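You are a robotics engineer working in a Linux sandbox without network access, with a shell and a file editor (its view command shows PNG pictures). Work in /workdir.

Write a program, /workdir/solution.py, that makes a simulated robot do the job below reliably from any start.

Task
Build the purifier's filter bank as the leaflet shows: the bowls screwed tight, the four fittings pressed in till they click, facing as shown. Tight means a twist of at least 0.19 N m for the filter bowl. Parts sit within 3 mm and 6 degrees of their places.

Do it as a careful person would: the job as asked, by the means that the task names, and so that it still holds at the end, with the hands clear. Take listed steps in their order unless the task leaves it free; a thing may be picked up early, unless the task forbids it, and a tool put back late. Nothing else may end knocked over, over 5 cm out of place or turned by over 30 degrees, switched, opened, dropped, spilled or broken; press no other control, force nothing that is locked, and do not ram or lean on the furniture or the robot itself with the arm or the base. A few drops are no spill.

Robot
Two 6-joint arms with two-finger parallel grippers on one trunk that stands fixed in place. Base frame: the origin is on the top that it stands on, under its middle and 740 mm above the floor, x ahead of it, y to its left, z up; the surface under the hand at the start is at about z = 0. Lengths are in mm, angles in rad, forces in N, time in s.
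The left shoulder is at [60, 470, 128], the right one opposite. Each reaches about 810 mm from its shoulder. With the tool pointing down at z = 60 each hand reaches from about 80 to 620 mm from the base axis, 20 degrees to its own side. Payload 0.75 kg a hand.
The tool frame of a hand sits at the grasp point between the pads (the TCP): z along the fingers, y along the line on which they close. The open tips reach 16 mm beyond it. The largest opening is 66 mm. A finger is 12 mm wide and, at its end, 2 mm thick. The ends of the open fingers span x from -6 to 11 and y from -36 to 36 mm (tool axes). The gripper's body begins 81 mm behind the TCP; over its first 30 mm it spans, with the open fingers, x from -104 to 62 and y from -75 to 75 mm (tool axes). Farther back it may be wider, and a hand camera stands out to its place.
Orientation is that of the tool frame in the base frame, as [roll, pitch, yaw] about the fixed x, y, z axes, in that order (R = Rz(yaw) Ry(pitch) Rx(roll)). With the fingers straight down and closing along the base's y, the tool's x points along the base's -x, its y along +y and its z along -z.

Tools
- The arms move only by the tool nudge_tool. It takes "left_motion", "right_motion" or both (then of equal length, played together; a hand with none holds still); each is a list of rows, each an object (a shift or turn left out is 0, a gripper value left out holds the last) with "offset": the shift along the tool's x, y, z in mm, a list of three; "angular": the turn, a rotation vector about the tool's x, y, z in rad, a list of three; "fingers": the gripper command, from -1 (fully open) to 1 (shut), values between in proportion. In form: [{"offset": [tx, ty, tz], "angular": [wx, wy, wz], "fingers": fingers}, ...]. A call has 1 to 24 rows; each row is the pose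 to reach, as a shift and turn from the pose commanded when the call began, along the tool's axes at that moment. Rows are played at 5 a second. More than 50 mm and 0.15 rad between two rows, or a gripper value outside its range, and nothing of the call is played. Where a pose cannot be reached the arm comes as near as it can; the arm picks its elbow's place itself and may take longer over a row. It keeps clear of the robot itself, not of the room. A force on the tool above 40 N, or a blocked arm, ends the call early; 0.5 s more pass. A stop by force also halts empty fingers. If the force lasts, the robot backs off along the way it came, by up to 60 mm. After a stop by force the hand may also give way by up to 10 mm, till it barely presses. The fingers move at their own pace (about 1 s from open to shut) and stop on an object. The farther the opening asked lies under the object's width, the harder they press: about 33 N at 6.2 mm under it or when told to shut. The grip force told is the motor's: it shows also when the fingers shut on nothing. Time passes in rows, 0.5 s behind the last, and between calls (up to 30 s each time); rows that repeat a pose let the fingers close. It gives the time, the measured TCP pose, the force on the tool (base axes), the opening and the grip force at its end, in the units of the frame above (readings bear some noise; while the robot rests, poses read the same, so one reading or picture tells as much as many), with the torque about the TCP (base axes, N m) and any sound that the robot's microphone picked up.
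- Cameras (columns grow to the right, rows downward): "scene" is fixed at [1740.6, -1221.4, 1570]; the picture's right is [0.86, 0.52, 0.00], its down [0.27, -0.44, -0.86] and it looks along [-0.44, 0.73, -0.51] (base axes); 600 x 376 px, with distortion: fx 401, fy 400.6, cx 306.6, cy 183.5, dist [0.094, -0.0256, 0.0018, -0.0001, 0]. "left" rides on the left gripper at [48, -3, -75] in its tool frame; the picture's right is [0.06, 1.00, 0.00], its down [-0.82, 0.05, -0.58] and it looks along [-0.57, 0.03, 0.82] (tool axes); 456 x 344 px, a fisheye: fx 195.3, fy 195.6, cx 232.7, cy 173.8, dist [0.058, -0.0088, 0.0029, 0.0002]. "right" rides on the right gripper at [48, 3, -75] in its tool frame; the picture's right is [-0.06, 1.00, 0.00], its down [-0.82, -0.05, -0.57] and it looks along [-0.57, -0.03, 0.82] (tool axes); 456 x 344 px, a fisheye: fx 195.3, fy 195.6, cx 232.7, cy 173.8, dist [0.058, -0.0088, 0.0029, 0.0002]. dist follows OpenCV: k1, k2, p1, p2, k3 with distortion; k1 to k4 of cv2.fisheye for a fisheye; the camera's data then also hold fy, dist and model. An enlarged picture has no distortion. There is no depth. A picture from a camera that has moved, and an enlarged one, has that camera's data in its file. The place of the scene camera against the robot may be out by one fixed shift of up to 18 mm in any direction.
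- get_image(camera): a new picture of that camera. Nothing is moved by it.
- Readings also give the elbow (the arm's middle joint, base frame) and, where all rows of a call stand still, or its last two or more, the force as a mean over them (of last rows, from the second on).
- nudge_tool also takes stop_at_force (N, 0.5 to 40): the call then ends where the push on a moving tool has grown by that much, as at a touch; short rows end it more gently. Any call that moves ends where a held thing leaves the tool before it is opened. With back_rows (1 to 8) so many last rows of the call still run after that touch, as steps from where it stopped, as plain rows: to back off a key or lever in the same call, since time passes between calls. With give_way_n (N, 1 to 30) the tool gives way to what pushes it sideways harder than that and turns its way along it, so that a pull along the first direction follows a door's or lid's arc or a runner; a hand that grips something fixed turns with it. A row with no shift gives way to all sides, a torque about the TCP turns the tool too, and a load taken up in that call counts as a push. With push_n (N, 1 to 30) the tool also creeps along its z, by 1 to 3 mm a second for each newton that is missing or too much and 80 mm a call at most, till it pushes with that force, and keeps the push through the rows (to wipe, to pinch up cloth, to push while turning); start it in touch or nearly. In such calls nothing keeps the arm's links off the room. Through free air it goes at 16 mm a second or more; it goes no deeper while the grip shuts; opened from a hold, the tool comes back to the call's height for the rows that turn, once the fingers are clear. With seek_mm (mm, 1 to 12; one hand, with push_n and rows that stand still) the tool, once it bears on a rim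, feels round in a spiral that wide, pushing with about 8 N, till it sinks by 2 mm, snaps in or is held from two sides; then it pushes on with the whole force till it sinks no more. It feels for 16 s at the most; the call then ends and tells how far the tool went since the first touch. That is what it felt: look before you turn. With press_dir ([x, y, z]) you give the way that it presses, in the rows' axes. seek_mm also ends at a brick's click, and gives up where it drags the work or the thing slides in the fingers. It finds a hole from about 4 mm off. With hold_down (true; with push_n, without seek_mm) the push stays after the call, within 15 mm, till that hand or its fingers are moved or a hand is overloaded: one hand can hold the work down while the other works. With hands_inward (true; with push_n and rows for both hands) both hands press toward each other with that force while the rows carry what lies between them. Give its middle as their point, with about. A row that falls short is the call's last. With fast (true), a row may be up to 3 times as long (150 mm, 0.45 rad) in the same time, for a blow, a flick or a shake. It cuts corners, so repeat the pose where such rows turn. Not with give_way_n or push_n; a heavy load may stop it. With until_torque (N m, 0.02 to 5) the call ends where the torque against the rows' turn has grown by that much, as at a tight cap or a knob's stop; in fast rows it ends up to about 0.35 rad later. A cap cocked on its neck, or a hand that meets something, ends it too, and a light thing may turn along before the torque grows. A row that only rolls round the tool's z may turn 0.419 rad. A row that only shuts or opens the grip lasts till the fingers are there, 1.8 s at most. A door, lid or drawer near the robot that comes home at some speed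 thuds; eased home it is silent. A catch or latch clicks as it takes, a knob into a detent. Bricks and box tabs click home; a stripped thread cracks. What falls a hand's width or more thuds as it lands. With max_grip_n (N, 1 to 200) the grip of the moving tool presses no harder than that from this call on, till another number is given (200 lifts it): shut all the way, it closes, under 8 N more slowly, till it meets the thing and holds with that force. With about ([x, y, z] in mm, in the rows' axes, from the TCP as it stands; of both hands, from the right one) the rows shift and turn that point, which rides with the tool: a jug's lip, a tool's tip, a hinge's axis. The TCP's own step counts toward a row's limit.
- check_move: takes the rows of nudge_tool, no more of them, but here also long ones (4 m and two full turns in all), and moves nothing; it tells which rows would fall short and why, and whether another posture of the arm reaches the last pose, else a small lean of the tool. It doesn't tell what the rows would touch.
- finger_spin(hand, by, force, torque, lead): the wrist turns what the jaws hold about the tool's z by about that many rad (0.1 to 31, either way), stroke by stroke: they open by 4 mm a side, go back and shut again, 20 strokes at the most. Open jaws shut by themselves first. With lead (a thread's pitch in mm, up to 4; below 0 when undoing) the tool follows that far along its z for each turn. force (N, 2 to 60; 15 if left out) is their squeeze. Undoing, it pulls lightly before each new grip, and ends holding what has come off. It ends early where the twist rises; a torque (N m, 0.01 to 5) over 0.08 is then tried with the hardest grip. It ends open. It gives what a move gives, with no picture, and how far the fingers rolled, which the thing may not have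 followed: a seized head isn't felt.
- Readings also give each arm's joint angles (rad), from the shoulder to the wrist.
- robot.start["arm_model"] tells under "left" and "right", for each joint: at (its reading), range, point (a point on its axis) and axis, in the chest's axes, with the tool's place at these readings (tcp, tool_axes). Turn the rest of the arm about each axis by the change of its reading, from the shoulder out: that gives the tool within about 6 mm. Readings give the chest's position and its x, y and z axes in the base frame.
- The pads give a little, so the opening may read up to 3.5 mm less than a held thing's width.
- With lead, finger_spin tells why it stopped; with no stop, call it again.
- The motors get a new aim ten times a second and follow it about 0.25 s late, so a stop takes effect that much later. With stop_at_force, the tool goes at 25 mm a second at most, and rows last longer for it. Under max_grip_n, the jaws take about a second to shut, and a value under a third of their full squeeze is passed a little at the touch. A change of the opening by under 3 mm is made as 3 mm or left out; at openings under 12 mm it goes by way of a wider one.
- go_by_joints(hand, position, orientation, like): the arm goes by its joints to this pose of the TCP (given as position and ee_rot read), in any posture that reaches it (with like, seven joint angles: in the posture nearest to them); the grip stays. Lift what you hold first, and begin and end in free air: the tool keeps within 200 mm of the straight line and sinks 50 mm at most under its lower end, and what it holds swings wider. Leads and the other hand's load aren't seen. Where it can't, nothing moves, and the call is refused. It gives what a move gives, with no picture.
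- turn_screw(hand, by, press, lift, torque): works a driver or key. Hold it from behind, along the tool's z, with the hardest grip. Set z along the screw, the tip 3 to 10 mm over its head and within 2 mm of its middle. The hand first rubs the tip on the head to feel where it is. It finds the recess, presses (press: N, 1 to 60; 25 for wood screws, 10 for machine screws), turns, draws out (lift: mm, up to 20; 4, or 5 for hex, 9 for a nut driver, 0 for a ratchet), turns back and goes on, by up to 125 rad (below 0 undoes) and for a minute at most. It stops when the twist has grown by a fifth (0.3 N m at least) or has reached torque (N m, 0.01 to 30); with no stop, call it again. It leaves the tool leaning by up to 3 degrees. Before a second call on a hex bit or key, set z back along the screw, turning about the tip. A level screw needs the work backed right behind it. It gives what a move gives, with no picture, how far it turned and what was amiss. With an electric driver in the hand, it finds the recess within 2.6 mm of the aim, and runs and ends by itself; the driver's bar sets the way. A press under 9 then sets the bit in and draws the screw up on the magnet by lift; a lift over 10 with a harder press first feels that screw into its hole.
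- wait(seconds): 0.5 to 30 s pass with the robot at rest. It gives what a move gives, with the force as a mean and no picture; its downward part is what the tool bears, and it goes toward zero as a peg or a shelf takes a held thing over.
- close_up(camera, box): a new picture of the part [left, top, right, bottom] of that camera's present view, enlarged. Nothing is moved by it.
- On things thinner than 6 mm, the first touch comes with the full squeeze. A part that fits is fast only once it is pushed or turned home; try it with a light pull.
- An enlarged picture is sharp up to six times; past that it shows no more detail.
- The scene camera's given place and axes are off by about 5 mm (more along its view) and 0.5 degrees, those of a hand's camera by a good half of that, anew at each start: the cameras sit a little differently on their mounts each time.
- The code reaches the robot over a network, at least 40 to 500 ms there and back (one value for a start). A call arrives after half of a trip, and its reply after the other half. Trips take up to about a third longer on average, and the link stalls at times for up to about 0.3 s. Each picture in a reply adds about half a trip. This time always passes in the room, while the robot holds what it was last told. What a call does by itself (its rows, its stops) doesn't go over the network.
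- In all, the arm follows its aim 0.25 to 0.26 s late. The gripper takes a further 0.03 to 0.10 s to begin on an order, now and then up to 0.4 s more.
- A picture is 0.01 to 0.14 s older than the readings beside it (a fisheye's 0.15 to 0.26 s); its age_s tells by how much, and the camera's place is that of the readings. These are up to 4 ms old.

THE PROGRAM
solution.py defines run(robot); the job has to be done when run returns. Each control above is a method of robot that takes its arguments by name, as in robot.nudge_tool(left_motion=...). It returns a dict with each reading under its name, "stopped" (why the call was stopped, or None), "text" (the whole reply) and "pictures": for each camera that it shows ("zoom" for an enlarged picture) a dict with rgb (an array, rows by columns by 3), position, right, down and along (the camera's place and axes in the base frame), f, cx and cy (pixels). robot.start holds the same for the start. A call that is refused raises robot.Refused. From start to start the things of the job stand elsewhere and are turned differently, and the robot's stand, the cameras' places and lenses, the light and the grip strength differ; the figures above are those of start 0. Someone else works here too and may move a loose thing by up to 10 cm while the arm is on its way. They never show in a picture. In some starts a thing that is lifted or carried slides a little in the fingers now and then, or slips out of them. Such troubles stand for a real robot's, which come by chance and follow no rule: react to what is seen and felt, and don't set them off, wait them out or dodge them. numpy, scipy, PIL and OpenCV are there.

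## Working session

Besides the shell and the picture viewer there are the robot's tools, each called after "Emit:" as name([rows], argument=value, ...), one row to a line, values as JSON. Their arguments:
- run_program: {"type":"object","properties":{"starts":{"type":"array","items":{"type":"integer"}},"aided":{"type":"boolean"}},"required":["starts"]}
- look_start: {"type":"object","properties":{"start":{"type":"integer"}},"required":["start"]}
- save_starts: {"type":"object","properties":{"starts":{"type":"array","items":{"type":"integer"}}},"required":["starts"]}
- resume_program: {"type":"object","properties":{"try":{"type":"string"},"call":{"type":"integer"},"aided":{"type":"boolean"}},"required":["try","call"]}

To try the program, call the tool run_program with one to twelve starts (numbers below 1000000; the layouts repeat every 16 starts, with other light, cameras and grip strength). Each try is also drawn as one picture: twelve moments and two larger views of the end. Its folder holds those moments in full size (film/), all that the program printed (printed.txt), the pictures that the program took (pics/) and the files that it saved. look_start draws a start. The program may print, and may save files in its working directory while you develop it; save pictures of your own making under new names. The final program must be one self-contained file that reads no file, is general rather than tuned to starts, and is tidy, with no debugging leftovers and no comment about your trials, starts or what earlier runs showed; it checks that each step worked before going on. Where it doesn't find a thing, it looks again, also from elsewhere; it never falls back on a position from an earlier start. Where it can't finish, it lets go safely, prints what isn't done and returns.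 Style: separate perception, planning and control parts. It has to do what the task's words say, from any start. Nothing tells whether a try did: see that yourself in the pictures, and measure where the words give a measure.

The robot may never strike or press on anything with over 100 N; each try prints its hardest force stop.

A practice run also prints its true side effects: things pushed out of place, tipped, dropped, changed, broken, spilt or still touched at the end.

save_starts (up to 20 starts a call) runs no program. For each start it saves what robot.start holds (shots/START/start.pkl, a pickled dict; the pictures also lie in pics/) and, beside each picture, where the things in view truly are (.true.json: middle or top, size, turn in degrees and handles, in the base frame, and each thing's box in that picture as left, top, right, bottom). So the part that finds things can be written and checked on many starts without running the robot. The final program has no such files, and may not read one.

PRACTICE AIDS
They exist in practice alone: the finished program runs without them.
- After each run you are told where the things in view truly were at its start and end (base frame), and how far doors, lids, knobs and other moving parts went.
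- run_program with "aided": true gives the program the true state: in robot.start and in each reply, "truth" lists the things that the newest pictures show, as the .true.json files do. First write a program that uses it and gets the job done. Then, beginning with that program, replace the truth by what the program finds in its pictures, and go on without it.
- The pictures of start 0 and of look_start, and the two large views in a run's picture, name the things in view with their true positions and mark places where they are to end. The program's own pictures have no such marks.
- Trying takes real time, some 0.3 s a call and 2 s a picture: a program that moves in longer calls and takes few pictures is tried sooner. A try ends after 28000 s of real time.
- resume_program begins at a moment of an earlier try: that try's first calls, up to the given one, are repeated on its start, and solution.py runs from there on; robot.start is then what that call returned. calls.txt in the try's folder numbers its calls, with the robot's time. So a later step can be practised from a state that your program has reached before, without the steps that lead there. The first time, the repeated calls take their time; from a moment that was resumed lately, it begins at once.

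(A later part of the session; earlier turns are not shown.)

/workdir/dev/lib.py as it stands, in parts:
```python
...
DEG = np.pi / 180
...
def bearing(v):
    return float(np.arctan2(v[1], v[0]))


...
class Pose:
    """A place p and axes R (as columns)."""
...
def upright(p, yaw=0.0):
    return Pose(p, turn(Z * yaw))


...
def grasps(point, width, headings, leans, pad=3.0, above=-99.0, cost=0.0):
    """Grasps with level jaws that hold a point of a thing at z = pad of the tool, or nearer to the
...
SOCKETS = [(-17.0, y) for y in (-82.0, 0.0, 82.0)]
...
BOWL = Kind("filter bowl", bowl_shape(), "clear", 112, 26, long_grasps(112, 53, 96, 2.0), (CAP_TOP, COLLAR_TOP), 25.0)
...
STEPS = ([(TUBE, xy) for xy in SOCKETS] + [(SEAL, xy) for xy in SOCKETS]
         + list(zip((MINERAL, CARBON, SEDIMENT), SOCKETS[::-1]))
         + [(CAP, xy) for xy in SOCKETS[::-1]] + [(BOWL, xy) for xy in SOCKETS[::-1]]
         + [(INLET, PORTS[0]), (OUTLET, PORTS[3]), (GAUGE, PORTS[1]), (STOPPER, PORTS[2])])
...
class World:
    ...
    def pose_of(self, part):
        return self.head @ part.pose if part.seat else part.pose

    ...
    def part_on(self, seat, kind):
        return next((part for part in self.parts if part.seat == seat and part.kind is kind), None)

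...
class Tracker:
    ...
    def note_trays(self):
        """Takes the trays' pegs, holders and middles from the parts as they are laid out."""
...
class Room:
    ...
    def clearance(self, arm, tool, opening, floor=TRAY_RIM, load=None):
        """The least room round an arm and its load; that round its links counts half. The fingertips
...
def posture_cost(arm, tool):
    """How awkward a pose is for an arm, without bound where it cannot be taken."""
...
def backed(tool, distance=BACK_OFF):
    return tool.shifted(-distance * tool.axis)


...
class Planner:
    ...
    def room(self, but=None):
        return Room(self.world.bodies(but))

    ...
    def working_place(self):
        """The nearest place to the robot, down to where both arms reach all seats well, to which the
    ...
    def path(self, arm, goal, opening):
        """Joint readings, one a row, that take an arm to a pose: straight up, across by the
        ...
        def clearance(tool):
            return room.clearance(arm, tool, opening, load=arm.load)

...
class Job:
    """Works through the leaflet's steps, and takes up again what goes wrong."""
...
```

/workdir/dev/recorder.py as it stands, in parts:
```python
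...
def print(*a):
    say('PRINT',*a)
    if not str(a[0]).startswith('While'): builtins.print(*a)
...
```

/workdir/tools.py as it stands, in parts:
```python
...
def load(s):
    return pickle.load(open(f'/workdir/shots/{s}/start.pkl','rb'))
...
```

```bash
cd /workdir; export OMP_NUM_THREADS=1; python3 - <<'E'
import pickle,numpy as np,sys
sys.path[:0]=['/workdir','/workdir/dev']
from scipy.spatial.transform import Rotation as R
np.set_printoptions(suppress=True,precision=2,linewidth=200)
d=pickle.load(open('runs/022_start5/log.pkl','rb'))
for i,(n,k,r,c,t) in enumerate(d['log']):
    if i<96 or 'right_position' not in r: continue
    s='right'
    Rm=R.from_euler('xyz',r[s+'_ee_rot']).as_matrix(); ax=Rm[:,2]
    tw=np.dot(r[s+'_ft_torque'],ax)/ax[2]
    cR=c[s][1]
    lag=R.from_matrix(Rm.T@cR).as_rotvec()[2]*57.3
    print(i+1,round(r['time'],1),n,len(k.get(s+'_motion',[])),'tw',round(tw,2),'q5',round(r[s+'_joint angles'][-1]*57.3,1),'lag',round(lag,1),'open',r[s+'_grip_width'],r[s+'_finger_force'],'F',r[s+'_wrist_force'],'p',r[s+'_position'])
E
```

```text
97 523.4 nudge_tool 2 tw 0.04 q5 -125.9 lag -0.1 open 66.1 0.0 F [2.6, 3.6, 0.3] p [408.7, -115.6, 130.3]
98 524.9 nudge_tool 2 tw -0.02 q5 -126.0 lag 0.0 open 52.7 32.8 F [5.1, 4.7, 0.0] p [408.9, -115.9, 130.5]
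99 526.7 nudge_tool 6 tw 0.02 q5 -101.3 lag -24.7 open 52.7 33.1 F [-1.7, -1.6, 12.3] p [409.2, -115.0, 130.2]
100 528.6 nudge_tool 6 tw 0.03 q5 -76.3 lag -24.7 open 52.7 32.8 F [-4.9, -5.1, 8.2] p [409.8, -114.5, 129.9]
101 529.7 nudge_tool 2 tw 0.08 q5 -71.2 lag -4.5 open 52.7 33.4 F [-0.2, -0.7, 8.5] p [409.9, -114.5, 129.8]
102 530.8 nudge_tool 2 tw 0.06 q5 -66.3 lag -4.5 open 52.7 32.3 F [-2.3, -3.4, 3.8] p [410.0, -114.4, 129.8]
103 531.9 nudge_tool 2 tw 0.05 q5 -61.3 lag -4.5 open 52.7 32.4 F [-6.2, -5.7, 10.7] p [410.3, -114.3, 129.8]
104 533.0 nudge_tool 2 tw 0.07 q5 -56.5 lag -4.3 open 52.7 33.3 F [-2.3, -3.3, 3.2] p [410.6, -114.1, 130.0]
105 534.1 nudge_tool 2 tw 0.08 q5 -51.1 lag -4.7 open 52.7 32.9 F [-0.3, -0.7, 5.7] p [410.8, -114.0, 129.9]
106 535.2 nudge_tool 2 tw 0.03 q5 -46.5 lag -4.4 open 52.7 32.7 F [0.0, -1.2, 7.4] p [410.9, -114.0, 129.8]
107 536.3 nudge_tool 2 tw 0.03 q5 -41.6 lag -4.3 open 52.7 32.2 F [-5.9, -5.7, 9.7] p [411.1, -114.0, 129.8]
108 537.3 nudge_tool 2 tw 0.05 q5 -36.3 lag -4.7 open 52.7 33.0 F [0.4, 1.6, 11.1] p [411.2, -114.0, 129.5]
109 538.4 nudge_tool 2 tw 0.05 q5 -31.4 lag -4.5 open 52.7 32.5 F [0.3, -1.1, 7.8] p [411.3, -114.1, 129.5]
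110 539.5 nudge_tool 2 tw 0.06 q5 -26.7 lag -4.2 open 52.7 33.2 F [-2.2, -1.7, 4.3] p [411.5, -114.1, 129.5]
111 540.6 nudge_tool 2 tw 0.06 q5 -21.6 lag -4.3 open 52.7 32.2 F [-7.3, -5.8, 9.7] p [411.7, -114.2, 129.3]
112 541.7 nudge_tool 2 tw 0.06 q5 -16.4 lag -4.5 open 52.7 32.6 F [-2.7, -2.5, 2.6] p [411.8, -114.3, 129.3]
113 542.8 nudge_tool 2 tw 0.07 q5 -11.6 lag -4.4 open 52.7 32.8 F [-2.7, -2.9, 14.6] p [411.9, -114.4, 129.2]
114 543.9 nudge_tool 2 tw 0.03 q5 -6.6 lag -4.3 open 52.7 32.5 F [-6.8, -5.7, 9.9] p [412.1, -114.4, 129.2]
115 545.0 nudge_tool 2 tw 0.08 q5 -1.4 lag -4.6 open 52.7 32.8 F [3.9, 4.7, 9.2] p [412.2, -114.6, 129.1]
116 546.1 nudge_tool 2 tw 0.07 q5 3.2 lag -4.2 open 52.7 32.6 F [-5.3, -4.4, 0.9] p [412.4, -114.9, 129.3]
117 547.1 nudge_tool 2 tw 0.03 q5 8.6 lag -4.5 open 52.7 32.5 F [-4.3, -3.7, 4.6] p [412.5, -115.0, 129.2]
118 548.2 nudge_tool 2 tw 0.08 q5 13.1 lag -4.2 open 52.7 33.1 F [-0.1, 0.5, 11.9] p [412.6, -115.1, 129.1]
119 549.3 nudge_tool 2 tw 0.14 q5 18.1 lag -4.2 open 52.7 33.0 F [-0.6, -2.8, 6.6] p [412.7, -115.2, 129.1]
120 550.4 nudge_tool 2 tw 0.26 q5 22.8 lag -3.9 open 52.7 32.9 F [0.0, -0.5, 9.4] p [412.8, -115.3, 129.0]
121 551.5 nudge_tool 2 tw 0.25 q5 27.3 lag -3.4 open 52.7 32.9 F [1.1, 1.9, 4.1] p [412.9, -115.4, 129.0]
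122 552.6 nudge_tool 2 tw 0.29 q5 32.1 lag -3.1 open 52.7 32.7 F [-4.6, -4.0, 3.1] p [413.0, -115.5, 129.0]
123 553.7 nudge_tool 2 tw 0.36 q5 37.0 lag -3.2 open 52.7 32.9 F [-3.0, -3.3, 4.6] p [413.0, -115.7, 128.9]
124 554.8 nudge_tool 2 tw 0.63 q5 40.9 lag -2.0 open 52.7 32.7 F [-0.6, -0.8, 3.7] p [413.2, -115.9, 128.9]
126 556.3 nudge_tool 2 tw 0.36 q5 46.9 lag -2.9 open 51.7 29.5 F [1.4, 2.8, 10.7] p [413.3, -116.1, 128.2]
127 557.4 nudge_tool 2 tw 0.79 q5 50.2 lag -1.4 open 51.3 28.2 F [3.7, 2.4, 16.7] p [413.9, -116.3, 127.9]
128 558.5 nudge_tool 2 tw 0.64 q5 56.1 lag -2.2 open 51.3 28.0 F [-0.8, -0.8, 7.6] p [412.6, -116.5, 128.1]
130 560.1 nudge_tool 2 tw 0.81 q5 60.2 lag -1.4 open 51.3 28.2 F [1.9, 2.0, 11.6] p [412.7, -116.7, 128.0]
131 561.1 nudge_tool 2 tw 0.63 q5 65.8 lag -2.1 open 51.3 27.2 F [4.2, 3.0, 14.7] p [413.9, -117.9, 127.8]
132 562.2 nudge_tool 2 tw 0.78 q5 70.4 lag -1.6 open 51.3 27.7 F [5.1, 3.5, 17.2] p [413.0, -118.2, 127.7]
135 564.6 nudge_tool 2 tw 0.99 q5 74.8 lag -1.2 open 51.3 28.6 F [-2.8, -3.2, 12.3] p [412.5, -117.9, 127.8]
136 565.7 nudge_tool 2 tw 0.84 q5 80.4 lag -1.6 open 51.3 28.8 F [-1.1, -2.0, 12.8] p [412.6, -117.9, 127.7]
137 566.7 nudge_tool 2 tw 0.71 q5 85.5 lag -1.7 open 51.3 28.0 F [2.6, 2.5, 10.9] p [412.7, -117.9, 127.7]
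```

```bash
cd /workdir; grep -n -E "stroke|turned|seated filter bowl|STEP" runs/020_start5/out.txt | cut -c1-200 | sed -n 1,75p; cat dev/ed.py; cat src/00_head.py
```

```text
1:[1 638s] === STEP blue inlet elbow -123.0 False
2:[1 638s] === STEP pressure gauge -41.0 False
3:[1 638s] === STEP core tube -82.0 True
4:[1 638s] === STEP core tube 0.0 True
5:[1 638s] === STEP core tube 82.0 True
6:[1 638s] === STEP rubber seal -82.0 True
7:[1 638s] === STEP rubber seal 0.0 True
8:[1 638s] === STEP rubber seal 82.0 True
9:[1 638s] === STEP mineral cartridge 82.0 True
34:[34 686s] === STEP carbon cartridge 0.0 True
58:[68 737s] === STEP sediment cartridge -82.0 True
82:[99 776s] === STEP end cap 82.0 True
101:[125 810s] === STEP end cap 0.0 True
120:[151 844s] === STEP end cap -82.0 True
139:[177 878s] === STEP filter bowl 82.0 True
174:[223 940s] seated filter bowl 66 157 0.52 [ 0.4 -0.1 32.9] [0.7 1.6] yaw 50.0 match 0.24
175:[223 940s] stroke left 30 150
178:[240 968s]   turned 150 z 32.9 [-0.07, -0.04, -0.06, 0.12, 0.13, 0.04, -0.0, -0.1, -0.08] 51.5
181:[257 995s]   turned 300 z 31.7 [-0.11, -0.02, 0.01, 0.03, 0.06, 0.03, 0.02, 0.01] 51.5
184:[277 1023s]   turned 420 z 30.4 [-0.21, 0.04, 0.07, 0.18, 0.19, 0.13, 0.11, 0.07, 0.31] 51.5
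186:[282 1027s] seated filter bowl 74 150 0.55 [ 0.  -0.3 31.2] [-0.1  0.8] yaw 0.0 match 0.39
187:[282 1027s] stroke left 30 150
190:[296 1050s]   turned 150 z 31.2 [-0.23, -0.02, -0.03, -0.16, -0.04, 0.02, -0.0, -0.08] 51.5
193:[314 1078s]   turned 300 z 29.9 [-0.19, -0.15, -0.08, 0.07, 0.01, -0.04, 0.04, -0.0] 51.5
196:[330 1102s]   turned 450 z 28.7 [-0.14, -0.06, 0.06, 0.05, -0.03, -0.05, -0.02, 0.02] 51.5
199:[342 1121s]   turned 510 z 27.4 [-0.24, 0.02, 0.35] 51.5
202:[347 1126s] seated filter bowl 84 147 0.58 [ 0.5 -0.1 26. ] [-0.4  0.3] yaw 0.0 match 0.41
203:[347 1126s] === STEP filter bowl 0.0 True
230:[380 1168s] seated filter bowl 95 151 0.65 [ 0.1  0.1 35.5] [-1.6 -1.1] yaw 60.0 match 0.43
231:[380 1168s] stroke right 30 140
234:[394 1190s]   turned 140 z 33.0 [0.02, 0.01, 0.0, 0.06, -0.0, -0.04, -0.13] 52.9
237:[412 1217s]   turned 280 z 31.8 [-0.06, -0.04, -0.04, 0.13, 0.03, 0.06, 0.01, -0.01] 52.4
240:[432 1244s]   turned 420 z 30.7 [-0.05, -0.07, 0.05, 0.07, 0.21, 0.21, 0.18, -0.02, -0.06, 0.12] 52.0
243:[448 1268s]   turned 560 z 29.5 [-0.25, -0.08, 0.07, 0.04, 0.01, 0.2, -0.02, 0.11] 53.1
246:[463 1292s]   turned 700 z 28.3 [-0.23, -0.04, -0.11, 0.04, -0.02, 0.07, -0.1] 51.8
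249:[479 1317s]   turned 840 z 27.2 [-0.03, -0.2, -0.06, 0.02, 0.01, -0.0, 0.1] 52.4
252:[493 1338s]   turned 925 z 26.0 [-0.28, -0.03, 0.08, 0.27, 0.36] 52.7
254:[498 1342s] seated filter bowl 111 149 0.63 [ 0.3  0.3 27. ] [-1.1 -0.5] yaw -0.0 match 0.39
255:[498 1342s] === STEP filter bowl -82.0 True
283:[529 1382s] seated filter bowl 122 163 0.53 [-0.1 -0.1 33.4] [0.5 1.5] yaw 60.0 match 0.43
284:[529 1382s] stroke right 10 250
287:[548 1413s]   turned 250 z 33.0 [-0.14, -0.17, -0.1, -0.11, -0.13, -0.06, 0.03, -0.1, -0.11, -0.11, -0.18, -0.11, -0.1] 51.8
290:[571 1451s]   turned 500 z 30.9 [-0.06, 0.06, -0.16, -0.11, -0.01, -0.01, 0.09, -0.07, 0.0, 0.04, -0.09, -0.22, -0.13] 52.9
293:[592 1487s]   turned 750 z 28.8 [-0.03, -0.06, -0.17, -0.09, -0.05, 0.05, 0.05, -0.02, -0.1, 0.04, -0.05, -0.03, -0.04] 52.6
296:[611 1519s]   turned 920 z 26.8 [-0.16, -0.11, -0.1, -0.14, -0.08, -0.04, 0.07, 0.17, 0.23, 0.53] 51.8
298:[616 1524s] seated filter bowl 132 168 0.55 [ 1.5 -0.1 24.9] [-0.8  0.3] yaw 0.0 match 0.48
299:[616 1524s] === STEP blue inlet elbow -123.0 True
322:[636 1549s] === STEP yellow outlet elbow 123.0 True
351:[667 1593s] === STEP pressure gauge -41.0 True
372:[686 1621s] === STEP red stopper 41.0 True
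def sub(path,old,new,count=1):
    path='/workdir/src/'+path
    s=open(path).read(); assert old in s,(path,old); open(path,'w').write(s.replace(old,new,count))
def between(path,a,b,new):
    path='/workdir/src/'+path
    s=open(path).read(); i=s.index(a); j=s.index(b,i) if b else len(s); open(path,'w').write(s[:i]+new+s[j:])
"""Builds the purifier's filter bank with two soft, roughly calibrated arms.

The file has five parts: geometry, models of the things, perception, control and
planning, followed by the job itself. Lengths are in mm, angles in rad.
"""
from contextlib import suppress
from copy import copy
from dataclasses import dataclass, field
from functools import cached_property, lru_cache
from itertools import product, takewhile

import cv2
import numpy as np
from scipy.ndimage import gaussian_filter1d, maximum_filter
from scipy.optimize import least_squares
from scipy.spatial import ConvexHull
from scipy.spatial.transform import Rotation

cv2.setNumThreads(1)
```

```bash
cd /workdir; export OMP_NUM_THREADS=1 OPENBLAS_NUM_THREADS=1; cat dev/lib.py; cat > dev/setup.py <<'E'
"""offline job for a layout: job=make(k); built(job, n) puts the first n steps in place"""
import sys,pickle,types
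sys.path[:0]=['/workdir','/workdir/dev']
import lib
from lib import *
from tools import load
np.set_printoptions(suppress=True,linewidth=200,precision=1)
LAY=[0,1,2,3,5,6,7,9,11,13,14,15]
def make(k):
    robot=types.SimpleNamespace(start=load(k)); job=Job(robot); w=job.world; d=pickle.load(open(f'/workdir/dev/world{k}.pkl','rb'))
    w.head=Pose(*d['head']); w.leaflet=Pose(*d['leaflet']); job.home=w.head
    for n,p,R in d['parts']: next(x for x in w.parts if x.kind.name==n and x.pose is None).pose=Pose(p,R)
    job.scout.tracker.note_trays(); return job
def built(job,n):
    for kind,seat in STEPS[:n]:
        if job.world.part_on(seat,kind): continue
        p=next(x for x in job.world.parts if x.kind is kind and not x.seat); p.pose,p.seat,p.done=upright((*seat,kind.home),kind.facing or 0.),seat,True
E
cat > dev/t30.py <<'E'
from setup import *
for k in LAY:
    j=make(k); w=j.world; pl=j.planner; wp=pl.working_place(); print(k,'home',w.head.p[:2],round(w.head.yaw/DEG),'work',wp.p[0],'leaf',w.leaflet.p[:2],round(w.leaflet.yaw/DEG),end=' | ')
    w.head=wp; built(j,15)
    for seat in SOCKETS:
        part=w.part_on(seat,BOWL); room=pl.room(part); out=[]
        for lean in (0,8,15,22,30):
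            grasp=grasps((0,0,97),53,[0],[lean],6.)[0]; best=0
            for arm in j.arms:
                toward=bearing(w.pose_of(part).p-arm.kinematics.shoulder)-w.head.yaw
                def fits(yaw):
                    tools=[w.head@upright((*seat,z),yaw)@grasp.tool for z in (25,33)]
                    return all(posture_cost(arm,t)<3.3 for t in [*tools,backed(tools[1])]) and room.clearance(arm,tools[0],66)>4
                n=[len(list(takewhile(fits,toward+way*np.arange(0,126,5)*DEG))) for way in (1,-1)]
                best=max(best,5*(sum(n)-2) if all(n) else 0)
            out.append(best)
        print(out,end=' ')
    print(flush=True)
E
cd dev; python3 t30.py
```

```text
"""Builds the purifier's filter bank with two soft, roughly calibrated arms.

The file has five parts: geometry, models of the things, perception, control and
planning, followed by the job itself. Lengths are in mm, angles in rad.
"""
from contextlib import suppress
from copy import copy
from dataclasses import dataclass, field
from functools import cached_property, lru_cache
from itertools import product, takewhile

import cv2
import numpy as np
from scipy.ndimage import gaussian_filter1d, maximum_filter
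from scipy.optimize import least_squares
from scipy.spatial import ConvexHull
from scipy.spatial.transform import Rotation

cv2.setNumThreads(1)


# ======================================================================================
# Geometry
# ======================================================================================

X, Y, Z = np.eye(3)
DEG = np.pi / 180


def turn(vector):
    """The rotation matrix of a rotation vector."""
    return cv2.Rodrigues(np.asarray(vector, float))[0]


def turn_vector(matrix):
    return Rotation.from_matrix(matrix).as_rotvec()


def unit(v):
    return v / (np.linalg.norm(v, axis=-1, keepdims=True) + 1e-12)


def wrap(angle):
    return (angle + np.pi) % (2 * np.pi) - np.pi


def bearing(v):
    return float(np.arctan2(v[1], v[0]))


def turn_between(a, b):
    """The shortest rotation that takes the unit vector a to b."""
    axis = np.cross(a, b)
    return turn(unit(axis) * np.arctan2(np.linalg.norm(axis), a @ b))


def twist_length(twist):
    return max(np.linalg.norm(twist[:3]), 290 * np.linalg.norm(twist[3:]))


class Pose:
    """A place p and axes R (as columns)."""

    def __init__(self, p=(0, 0, 0), R=np.eye(3)):
        self.p, self.R = np.array(p, float), np.array(R, float)

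    def __matmul__(self, other):
        return Pose(self.at(other.p), self.R @ other.R)

    def at(self, points):
        return np.asarray(points, float) @ self.R.T + self.p

    def local(self, points):
        return (np.asarray(points, float) - self.p) @ self.R

    def inverse(self):
        return Pose(-self.R.T @ self.p, self.R.T)

    def shifted(self, step):
        return Pose(self.p + step, self.R)

    def twisted(self, twist):
        """Shifted by twist[:3] and turned about its own origin by twist[3:]."""
        return Pose(self.p + twist[:3], turn(twist[3:]) @ self.R)

    def twist_to(self, other):
        return np.r_[other.p - self.p, turn_vector(other.R @ self.R.T)]

    def turned_about(self, point, vector):
        R = turn(vector)
        return Pose(point + R @ (self.p - point), R @ self.R)

    @property
    def axis(self):
        return self.R[:, 2]

    @property
    def yaw(self):
        return bearing(self.R[:, 0])


def upright(p, yaw=0.0):
    return Pose(p, turn(Z * yaw))


def tool_axes(heading, lean):
    """Tool axes with level jaws, the fingers leaning from straight down toward a heading."""
    return turn(Z * heading) @ turn(Y * (np.pi - lean))


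class Kinematics:
    """One arm: waist, shoulder, elbow, forearm roll, wrist pitch and wrist roll."""

    UPPER = np.array([60.0, 0.0, 300.0])
    FORE = 300.0
    HAND = 199.7
    LOW = np.array([-3.05, -1.81, 0.22, -3.05, -1.83, -3.05])
    HIGH = np.array([3.05, 1.22, 3.10, 3.05, 2.19, 3.05])

    def __init__(self, shoulder):
        self.shoulder = np.array(shoulder, float)

    def chain(self, q):
        """The tool's pose, and each joint's axis with a point on it."""
        waist = turn(Z * q[0])
        upper = waist @ turn(Y * q[1])
        fore = upper @ turn(Y * q[2])
        rolled = fore @ turn(Z * q[3])
        pitched = rolled @ turn(Y * q[4])
        elbow = self.shoulder + upper @ self.UPPER
        wrist = elbow + fore[:, 2] * self.FORE
        tool = Pose(wrist + pitched[:, 2] * self.HAND, pitched @ turn(Z * q[5]))
        axes = np.array([Z, waist[:, 1], waist[:, 1], fore[:, 2], rolled[:, 1], pitched[:, 2]])
        return tool, axes, np.array([self.shoulder, self.shoulder, elbow, wrist, wrist, wrist])

    def forward(self, q):
        return self.chain(q)[0]

    def jacobian(self, q, point):
        _, axes, points = self.chain(q)
        return np.vstack([np.cross(axes, point - points).T, axes.T])

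    def links(self, tool):
        """Points along the upper arm, the elbow and the forearm, and the arm's radius at each."""
        q = self.inverse(tool)
        upper = turn(Z * q[0]) @ turn(Y * q[1])
        elbow, wrist = self.shoulder + upper @ self.UPPER, tool.p - self.HAND * tool.axis
        points = np.vstack([self.shoulder + np.outer(np.arange(150, 300, 20), upper[:, 2]),
                            elbow + np.outer([-25, 25], upper[:, 1]), np.linspace(elbow, wrist, 13)])
        return points, np.repeat([17, 26, 24, 33], [8, 4, 5, 6])

    def stretch(self, tool):
        """How far the wrist is from the shoulder."""
        return float(np.linalg.norm(tool.p - self.HAND * tool.axis - self.shoulder))

    def inverse(self, tool):
        """Joint angles with the elbow up and the wrist unflipped; the arm is stretched
        out toward a pose that lies too far off."""
        wrist = tool.p - self.HAND * tool.axis - self.shoulder
        upper, crank = np.linalg.norm(self.UPPER), np.arctan2(self.UPPER[0], self.UPPER[2])
        cosine = (wrist @ wrist - upper ** 2 - self.FORE ** 2) / (2 * upper * self.FORE)
        bend = np.arccos(np.clip(cosine, -1, 1))
        lift = np.arctan2(self.FORE * np.sin(bend), upper + self.FORE * np.cos(bend))
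        q = [bearing(wrist), np.arctan2(np.hypot(*wrist[:2]), wrist[2]) - lift - crank, bend + crank]
        M = (turn(Z * q[0]) @ turn(Y * (q[1] + q[2]))).T @ tool.R
        return np.array(q + [bearing(M[:, 2]), np.arccos(np.clip(M[2, 2], -1, 1)), np.arctan2(M[2, 1], -M[2, 0])])


# ======================================================================================
# Models of the things
# ======================================================================================


def across(axis):
    """Two unit vectors at right angles to an axis and to each other."""
    first = unit(np.cross(axis, X if abs(axis[0]) < 0.8 else Y))
    return first, np.cross(axis, first)


def circle(middle, axis, radius, count):
    angles = np.linspace(0, 2 * np.pi, count, endpoint=False)
    return middle + radius * np.c_[np.cos(angles), np.sin(angles)] @ across(axis)


@dataclass
class Shape:
    """A thing in its own frame: the edges to look for, the cylinders that hide what lies behind
    them, and the further convex pieces that take up room."""

    rims: list = field(default_factory=list)     # (middle, axis, radius)
    walls: list = field(default_factory=list)    # (one end, other end, radius)
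    lines: list = field(default_factory=list)    # (one end, other end)
    solids: list = field(default_factory=list)   # (one end, other end, radius)
    blocks: list = field(default_factory=list)   # the corners of a convex piece
    spots: list = field(default_factory=list)    # points that show its colour, if no solids do
    grain: list = field(default_factory=list)    # points among ribs that run along z
    spacing: float = 5.0

    def rim(self, z, radius, xy=(0, 0)):
        self.rims.append((np.array([*xy, z], float), Z, radius))
        return self

    def wall(self, low, high, radius, xy=(0, 0)):
        self.walls.append((np.array([*xy, low], float), np.array([*xy, high], float), radius))
        return self

    def solid(self, low, high, radius, xy=(0, 0)):
        self.solids.append((np.array([*xy, low], float), np.array([*xy, high], float), radius))
        return self

    def drum(self, a, b, radius):
        """A solid cylinder with its outline, along any axis."""
        a, b = np.array(a, float), np.array(b, float)
        axis = unit(b - a)
        self.rims += [(a, axis, radius), (b, axis, radius)]
        self.walls.append((a, b, radius))
        self.solids.append((a + 0.3 * axis, b - 0.3 * axis, radius - 0.1))
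        return self

    def block(self, x, y, z):
        self.blocks.append(np.array(list(product(x, y, z)), float))
        return self

    def pillar(self, low, high, radius, xy=(0, 0)):
        self.blocks.append(np.vstack([circle((*xy, z), Z, radius / np.cos(np.pi / 12), 12) for z in (low, high)]))
        return self

    def line(self, a, b):
        self.lines.append((np.array(a, float), np.array(b, float)))
        return self

    def hulls(self, grown):
        """For each convex piece, points that span it."""
        return [np.vstack([circle(end, unit(b - a), radius + grown, 16) for end in
                           (a - grown * unit(b - a), b + grown * unit(b - a))])
                for a, b, radius in self.solids] + self.blocks

    @cached_property
    def paint(self):
        """Points that show the thing's colour from any side."""
        return np.vstack(self.spots or [circle(a + (b - a) * share, unit(b - a), 0.8 * radius, 6) for a, b, radius
                                        in self.solids if radius > 6.5 for share in (0.3, 0.65, 0.95)])

    @cached_property
    def faces(self):
        """For each block, the planes that bound it. Further planes blunt its edges and corners."""
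        ways = unit(np.array([way for way in product((-1.0, 0.0, 1.0), repeat=3) if any(way)]))
        return [np.unique(np.vstack([ConvexHull(block).equations, np.c_[ways, -(block @ ways.T).max(0)]]).round(4), axis=0)
                for block in self.blocks]

    @cached_property
    def skin(self):
        """Points all over the thing."""
        rings = [circle(a + (b - a) * share, unit(b - a), radius, 10) for a, b, radius in self.solids
                 for share in np.linspace(0, 1, int(np.linalg.norm(b - a) / 25) + 2)]
        return np.vstack(rings + self.blocks)

    def edges(self, eye, spacing):
        """Points on the edges as seen from an eye, with the edges' directions."""
        points, tangents = [], []

        def add_line(a, b):
            count = max(2, int(np.linalg.norm(b - a) / spacing))
            points.append(a + np.outer((np.arange(count) + 0.5) / count, b - a))
            tangents.append(np.tile(unit(b - a), (count, 1)))

        for middle, axis, radius in self.rims:
            u, v = across(axis)
            angles = np.linspace(0, 2 * np.pi, max(16, int(2 * np.pi * radius / spacing)), endpoint=False)
            cos, sin = np.cos(angles)[:, None], np.sin(angles)[:, None]
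            points.append(middle + radius * (cos * u + sin * v))
            tangents.append(cos * v - sin * u)
        for a, b, radius in self.walls:
            axis = unit(b - a)
            toward = (eye - a) - axis * ((eye - a) @ axis)
            ratio = radius / (np.linalg.norm(toward) + 1e-9)
            if ratio < 1:
                side = np.cross(axis, unit(toward)) * np.sqrt(1 - ratio ** 2)
                for sign in (-1, 1):
                    out = radius * (unit(toward) * ratio + sign * side)
                    add_line(a + out, b + out)
        for a, b in self.lines:
            add_line(a, b)
        return np.vstack(points), np.vstack(tangents)

    def contains(self, point, margin):
        return bool(self.hides(point[None], point + 1e-3, margin)[0])

    def hides(self, points, eye, margin):
        """Which points lie behind the thing's solids, each grown by a margin."""
        hidden = np.zeros(len(points), bool)
        for a, b, radius in self.solids:
            axis, length = unit(b - a), np.linalg.norm(b - a)
            start, step = points - a, eye - points
            height, climb = start @ axis, step @ axis + 1e-9
            start, step = start - np.outer(height, axis), step - np.outer(climb, axis)
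            ends = np.array([-margin - height, length + margin - height]) / climb
            first, last = np.maximum(ends.min(0), 0), np.minimum(ends.max(0), 1)
            nearest = np.clip(-(start * step).sum(1) / ((step * step).sum(1) + 1e-9), first, last)
            gap = np.linalg.norm(start + nearest[:, None] * step, axis=1)
            hidden |= (first < last) & (gap < radius + margin)
        return hidden


@dataclass(eq=False)
class Body:
    """A shape at a pose. The columns of spread are the twists by which it may be off."""

    shape: Shape
    pose: Pose
    spread: np.ndarray = field(default_factory=lambda: np.zeros((6, 0)))


def spread_about(frame, origin, *sigmas):
    """The spread of a body at an origin, with errors along and about another frame's axes."""
    shifts = [np.r_[axis, 0, 0, 0] for axis in frame.R.T]
    turns = [np.r_[np.cross(axis, origin - frame.p), axis] for axis in frame.R.T]
    return np.array(shifts + turns).T * sigmas


def uncertain(shape, pose, *sigmas, frame=None):
    """A body that may be off along and about the axes of a frame, by default upright at its origin."""
    return Body(shape, pose, spread_about(frame or Pose(pose.p), pose.p, *sigmas))


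# --------------------------------------------------------------------------------------
# The hand, in the tool's frame
# --------------------------------------------------------------------------------------

FULL_OPENING = 66.0
# Sections of a finger: z, least and greatest x, and its inner and outer face beyond the opening.
FINGER = np.array([[15.5, -2.5, 7.5, 0.0, 2.0], [0.0, -9.0, 12.0, 1.3, 9.5], [-35.0, -24.0, 21.0, 4.3, 25.0],
                   [-50.0, -29.0, 30.0, 5.6, 29.0], [-60.0, -24.0, 26.0, 6.5, 29.0], [-75.0, -19.0, 22.0, 6.5, 29.0]])
TIP_X, TIP_Z, TIP_HALF_WIDTH = 2.5, 15.5, 5.0
PAD = np.array([TIP_X, 0.0, 8.0])
# Boxes round the rail, its plate, the two cameras and the wrist: the spans of x, y and z.
HAND_BOXES = [((-18, 18), (-75, 75), (-102, -75)), ((-32, 30), (-45, 45), (-104, -94)),
              ((37, 61), (-11, 11), (-94, -73)), ((-112, -58), (-22, 22), (-140, -96)),
              ((-38, 28), (-30, 30), (-200, -104))]


def finger_section(z, opening, side, grown=0.0, count=2):
    low, high, inner, outer = (np.interp(-z, -FINGER[:, 0], column) for column in FINGER.T[1:])
    return np.array([[x, side * (opening / 2 + y), z] for x in np.linspace(low - grown, high + grown, count)
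                     for y in (inner - grown, outer + grown)])


def finger_pieces(opening, grown=0.0):
    return [np.vstack([finger_section(z + grown, opening, side, grown) for z in pair])
            for side in (-1, 1) for pair in zip(FINGER[:-1, 0], FINGER[1:, 0])]


def box_points(spans, step):
    """Points on the faces of a box."""
    axes = [np.linspace(low, high, int((high - low) / step) + 2) for low, high in spans]
    grid = np.array(list(product(*axes)))
    return grid[((grid == grid.min(0)) | (grid == grid.max(0))).any(1)]


@lru_cache(None)
def hand_shape(opening):
    shape = Shape(blocks=finger_pieces(opening))
    for spans in HAND_BOXES:
        shape.block(*spans)
    return shape


@lru_cache(None)
def hand_points(opening):
    """Points on the hand, each with the room that it needs round it."""
    fingers = np.vstack([finger_section(z, opening, side, count=3 if z > -15 else 4)
< truncated lines 372-2167 >
...        descent.thread(entry)
            self.leave_on_seat(descent, stand)
        else:
            self.scout.check_load(arm)
            arm.move(*[pose.shifted(Z * z) @ arm.load.hold.inverse() for z in (20, 6)], speed=50)
            arm.move(pose.shifted(-2 * Z) @ arm.load.hold.inverse(), speed=25, free=False)
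            self.let_go(arm, stand, pose)
            self.scout.confirm(arm, part)

    def leave_on_seat(self, descent, stand):
        """Takes a part down as far as it goes in the hand, lets go, and checks where it is."""
        arm, kind, part, home = descent.arm, descent.kind, descent.load.part, False
        if kind is SEAL:
            descent.push(PERCH, 12.0)
        elif kind is BOWL or kind.clicks and not stand.final:
            descent.lower(LOOSE - 1)
        else:
            home = descent.push(kind.home, kind.push) and stand.final
        self.let_go(arm, stand, self.world.head @ descent.place.shifted(Z * (kind.home if home else descent.foot[2])))
        self.scout.confirm(arm, part)
        if home:
            part.accept(2.5)

    def push_down(self, move):
        """Takes a seal down its tube, by its rim or with the fingertips on it."""
        arm, part, kind, width = move.arm, move.part, move.part.kind, move.grasp.width
        descent, z = Descent(self.scout, arm, Load(part, move.grasp.tool.inverse(), width), part.seat, move.pose), part.pose.p[2]
        by_rim = move.grasp in SEAL_SLIDES
        self.scout.go(arm, descent.tool(TUBE_TOP + HOVER + 4), width + 8 * by_rim)
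        descent.look()
        descent.line_up(z + 3 * by_rim)
        if by_rim:
            arm.move(descent.tool(z), speed=30)
            arm.settle(descent.tool(z), descent.frame.at(Z * z), 0.9)
            arm.grip(0)
            note('  gripped', arm.opening, descent.foot - Z * z)  #dev
        descent.push(kind.home + 2 * by_rim, kind.push)
        part.pose = descent.place.shifted(Z * max(descent.foot[2], kind.home))
        arm.relax()
        arm.grip(width + 3)
        arm.move(*clear_of(kind, arm.tool), speed=80, rest=2, free=False)
        self.scout.confirm(arm, part)
        part.accept(1.3)

    def let_go(self, arm, stand, pose):
        load = arm.load
        arm.relax()
        arm.grip(opened(load.width, stand))
        arm.load = None
        self.world.set(load.part, pose, stand.seat)
        arm.move(*clear_of(load.part.kind, arm.tool), speed=80, rest=2, free=False)

    def lay_down(self, arm):
        """Lowers a load just as it is held onto free table in front of the head, and lets go."""
        load = arm.load
        pose = arm.tool @ load.hold
        skin = pose.at(load.part.kind.shape.skin)
        step = self.world.head.at((125, arm.sign * 70, 0)) - [*skin.mean(0)[:2], skin[:, 2].min()]
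        tool = within_reach(arm, arm.tool.shifted(step))
        points, _ = hand_points(round(arm.opening))
        tool = tool.shifted(Z * max(0.0, 2 - tool.at(points)[:, 2].min()))
        self.scout.go(arm, tool.shifted(Z * 45))
        arm.move(tool, speed=40, free=False)
        self.let_go(arm, Stand([]), tool @ load.hold)
        self.world.lose(load.part, tool.p)

    # -- screwing ------------------------------------------------------------------------

    def tighten(self, part):
        """Screws a bowl down, stroke by stroke, till it takes the twist that it needs."""
        stroke = self.planner.stroke(part)
        if not stroke:
            raise Trouble("neither hand can turn the filter bowl")
        arm, grasp, first, last = stroke
        head, z = self.world.head, float(np.clip(part.pose.p[2], BOWL.home, 33))
        note('stroke', arm.side, round(np.arccos(-grasp.tool.axis[2]) / DEG), round((first - last) / DEG))  #dev

        def tools(start, end, step, sink=0.0):
            yaws = np.linspace(start, end, int(abs(end - start) / step) + 2)
            return [head @ upright((*part.seat, z - sink), yaw) @ grasp.tool for yaw in yaws]

        self.scout.go(arm, backed(tools(first, first, 1)[0]), FULL_OPENING)
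        turned, yaw = 0.0, first
        while turned < 1500 * DEG:
            head = self.scout.see_head(arm, part.seat)
            way_back = tools(yaw, first, 0.1)
            arm.move(way_back[0], speed=70)
            arm.follow([arm.model.readings(tool) for tool in way_back], rest=2)
            head = self.scout.see_head(arm, part.seat)
            start = tools(first, first, 1)[0]
            arm.settle(start, start.p, 1.0)
            arm.grip(0)
            if not arm.grips(grasp.width):
                raise Trouble("the filter bowl is not between the fingers")
            yaw, twist, log = first, 0.0, []
            while yaw > last + 0.01 and twist < TIGHT:
                onward = max(last, yaw - (20 if twist < 0.1 else 5) * DEG)
                arm.follow([arm.model.readings(tool) for tool in tools(yaw, onward, 0.09, 3.0)[1:]], rest=0, free=False)
                turned, yaw = turned + yaw - onward, onward
                twist = arm.twist - ROLL_FRICTION
                log.append(round(twist, 2))  #dev
            note('  turned', round(turned / DEG), 'z', round(z, 1), log, arm.opening)  #dev
            arm.relax()
            arm.grip(FULL_OPENING)
            z = max(BOWL.home, z - 3.0 * (first - yaw) / (2 * np.pi))
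            part.pose = upright((*part.seat, z))
            if twist >= TIGHT:
                break
        arm.move(backed(arm.tool), speed=80, rest=2, free=False)
        self.scout.confirm(arm, part)
        if twist >= TIGHT:
            part.accept(2.5)

    # -- shifting the head ---------------------------------------------------------------

    def slide_head(self, goal):
        """Slides the head to a pose, with the fingers of both hands astride its back wall."""
        forks = dict(zip(self.scout.arms, self.planner.forks(goal) or ()))
        if not forks:
            raise Trouble("the hands have no room to slide the filter head")
        for arm, fork in forks.items():
            self.scout.transfer(arm, backed(self.world.head @ fork.tool), FORK)
        for arm, fork in forks.items():
            tool = self.scout.see_head(arm, (0, arm.sign * 80)) @ fork.tool
            arm.move(backed(tool, 22), speed=70)
            arm.settle(backed(tool, 22), tool.p, 1.5)
            arm.move(tool, speed=50)
        ends = {arm: goal @ fork.tool for arm, fork in forks.items()}
        slack = {arm: goal.R[:, 0] * np.clip((end.p - arm.tool.p) @ goal.R[:, 0], -6, 6) for arm, end in ends.items()}
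        move_together({arm: end.shifted(slack[arm]) for arm, end in ends.items()}, 40)
        self.world.head = goal
        move_together(ends, 40)
        move_together({arm: backed(end) for arm, end in ends.items()}, 70)
        self.scout.see_head(self.scout.arms[0], (0, 80))

    # -- getting out of trouble ----------------------------------------------------------

    def back_out(self, arm):
        """Takes a hand clear of what it is at, noting a load that has slipped out."""
        load = arm.load
        if load and not arm.grips(load.width):
            self.world.lose(load.part, arm.tool.p)
            arm.load = load = None
        if load:
            foot = self.world.head.local(arm.tool.at(load.hold.p))
            clear = max(load.part.kind.entries) + HOVER if np.all(np.abs(foot[:2]) < (70, 150)) else 40
            if foot[2] < clear:
                arm.move(arm.tool.shifted(Z * (clear - foot[2])), speed=50, free=False)
        elif self.planner.room().hand_clearance(arm.tool, arm.opening) < 10 or arm.tool.p[2] < 60:
            if arm.reading("finger_force") > 5:
                arm.grip(arm.opening + 12)
            arm.move(backed(arm.tool), speed=60, free=False)


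# ======================================================================================
# The job
# ======================================================================================

# Once the bowls are on, the hand that reaches these fittings on their tray no longer reaches
# their ports. So they wait loosely in their ports till it is their turn to be pressed in.
SET_READY = [(INLET, PORTS[0]), (GAUGE, PORTS[1])]
ATTEMPTS = 9


class Job:
    """Works through the leaflet's steps, and takes up again what goes wrong."""

    def __init__(self, robot):
        link = Link(robot)
        self.world, self.arms = World(), [Arm(link, "left"), Arm(link, "right")]
        self.scout = Scout(self.world, self.arms)
        self.fitter, self.planner = Fitter(self.scout), self.scout.planner
        self.home = self.working_place = None

    def build(self):
        self.scout.calibrate()
        self.scout.survey()
        self.home = self.world.head
        self.persist("finding the parts", self.find_parts)
        self.working_place = self.planner.working_place()
        self.work_through()

    def work_through(self):
        for final, steps in ((False, SET_READY), (True, STEPS)):
            for kind, seat in steps:
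                note('=== STEP', kind.name, seat[1], final)  #dev
                self.keep_head_at(self.working_place, 22, 7 * DEG)
                self.persist(f"fitting the {kind.name}", self.advance, kind, seat, final)

    def persist(self, what, action, *arguments, attempts=ATTEMPTS):
        """Repeats an action till it tells that there is no more to do."""
        for _ in range(attempts):
            try:
                if action(*arguments):
                    return
            except Trouble as trouble:
                print(f"While {what}: {trouble}.")
                self.recover(trouble)
        raise Hopeless(f"{what} does not work out")

    def recover(self, trouble):
        for arm in self.arms:
            with suppress(Trouble):
                self.fitter.back_out(arm)
        if isinstance(trouble, HeadLost):
            self.scout.refind_head()

    def find_parts(self):
        held = [arm.load.part for arm in self.arms if arm.load]
        for part in self.world.parts:
            if not part.pose and part not in held:
                self.scout.hunt(part)
        return True

    def keep_head_at(self, goal, shift, yaw):
        """Slides the head toward or away from the robot, and turns it, if it is too far from a pose."""
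        def slide():
            head = self.world.head
            if abs(head.p[0] - goal.p[0]) < shift and abs(wrap(head.yaw - goal.yaw)) < yaw:
                return True
            note('slide from', head.p, round(head.yaw / DEG, 1), 'to', goal.p, round(goal.yaw / DEG, 1))  #dev
            self.fitter.slide_head(upright((goal.p[0], head.p[1], 0), goal.yaw))
            return False

        with suppress(Hopeless):
            self.persist("sliding the head", slide, attempts=3)

    def advance(self, kind, seat, final):
        """Does the next thing that brings a part of some kind onto a seat."""
        there = self.world.part_on(seat, kind)
        if there and (there.done or not final and kind.faces_right(there.pose)):
            return True
        self.find_parts()
        target = self.planner.stand_on(kind, seat, final)
        holder = next((arm for arm in self.arms if arm.load), None)
        if holder:
            self.fitter.deliver(holder, target)
        elif there and kind is BOWL and there.pose.p[2] < COLLAR_TOP - 2:
            self.fitter.tighten(there)
        elif there and kind is SEAL:
            move = self.planner.pushing(there)
            if not move.arm:
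                raise Hopeless("neither hand can push the seal down")
            note('PUSH', round(move.cost, 1), move.arm.side, 'hd/lean', [round(a / DEG) for t in [move.pose @ move.grasp.tool] for a in (bearing(t.axis), np.arccos(-t.axis[2]))])  #dev
            self.fitter.push_down(move)
        else:
            parts = [there] if there else [part for part in self.world.parts if part.kind is kind and not part.done]
            move = min((self.planner.route(part, target) for part in parts), key=lambda move: move.cost)
            if not move.arm:
                raise Hopeless(f"there is no way to get the {kind.name} to its seat")
            note('MOVE', round(move.cost, 1), move.arm.side, move.pose.p.round(), '->', move.target.seat, 'hd/lean', [round(a / DEG) for t in [move.pose @ move.grasp.tool] for a in (bearing(t.axis), np.arccos(-t.axis[2]))])  #dev
            self.fitter.carry(move)
        return False

    def tidy_up(self):
        """Puts down what is still held, puts the head back where it stood, and takes the hands clear."""
        for arm in self.arms:
            if arm.load:
                with suppress(Trouble):
                    self.fitter.lay_down(arm)
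        if self.home:
            self.keep_head_at(self.home, 22, 12 * DEG)
        for arm in self.arms:
            with suppress(Trouble):
                self.scout.park(arm)

    def report(self):
        missing = [f"{kind.name} ({'port' if kind.clicks else 'socket'} {(PORTS if kind.clicks else SOCKETS).index(seat) + 1})"
                   for kind, seat in STEPS if not getattr(self.world.part_on(seat, kind), "done", False)]
        print("Not done: " + ", ".join(missing) + "." if missing else "The filter bank is built.")


def run(robot):
    job = Job(robot)
    try:
        job.build()
    except (Trouble, Hopeless) as trouble:
        print(f"Giving up: {trouble}.")
    job.tidy_up()
    job.report()


def note(*a): pass
0 home [419.4 -33.1] 1 work 405.0 leaf [267.5 -64.3] 4 | [250, 250, 250, 170, 160] [0, 110, 140, 85, 85] [0, 150, 160, 140, 145] 
1 home [508.8  21.6] 4 work 405.0 leaf [305.3  30.2] 3 | [220, 180, 180, 150, 145] [0, 70, 120, 80, 80] [250, 250, 230, 160, 155] 
2 home [521.3  23.7] -1 work 410.0 leaf [298.1 -76. ] -8 | [0, 160, 170, 145, 140] [0, 60, 120, 80, 80] [250, 250, 230, 160, 155] 
3 home [454.9 -38.3] -2 work 420.0 leaf [290.9  -6.7] 13 | [250, 250, 240, 165, 155] [0, 90, 130, 80, 80] [0, 110, 140, 135, 140] 
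5 home [462.1 -27.6] 11 work 425.0 leaf [ 329.6 -140.8] -4 | [250, 250, 220, 155, 150] [0, 10, 110, 75, 75] [0, 120, 150, 130, 135] 
6 home [483.1  14.8] -6 work 410.0 leaf [314.3  70.7] -5 | [250, 180, 180, 150, 145] [0, 0, 110, 75, 75] [250, 250, 220, 155, 155] 
7 home [493.8   8.9] 4 work 405.0 leaf [307.1  86. ] -5 | [250, 210, 190, 155, 145] [0, 0, 110, 80, 80] [250, 250, 220, 155, 155] 
9 home [537.8  25.5] 5 work 420.0 leaf [338.6 140. ] -1 | [0, 140, 150, 135, 135] [0, 30, 110, 75, 75] [250, 250, 220, 160, 155] 
11 home [452.9  14.8] -3 work 405.0 leaf [271.1 131. ] 4 | [250, 190, 180, 150, 145] [0, 40, 110, 75, 75] [250, 250, 220, 160, 155] 
13 home [520.8  27. ] -9 work 435.0 leaf [317.9 -91.3] -9 | [0, 100, 140, 130, 130] [0, 0, 100, 70, 75] [250, 230, 200, 145, 145] 
14 home [402.  -31.6] 2 work 401.9731048780729 leaf [ 271.1 -104.8] -4 | [250, 250, 250, 170, 160] [0, 110, 140, 85, 85] [0, 160, 170, 145, 145] 
15 home [446.9  24.7] 3 work 405.0 leaf [314.3 -20.2] 1 | [0, 170, 170, 145, 145] [0, 80, 130, 80, 80] [250, 250, 240, 165, 160] 
```

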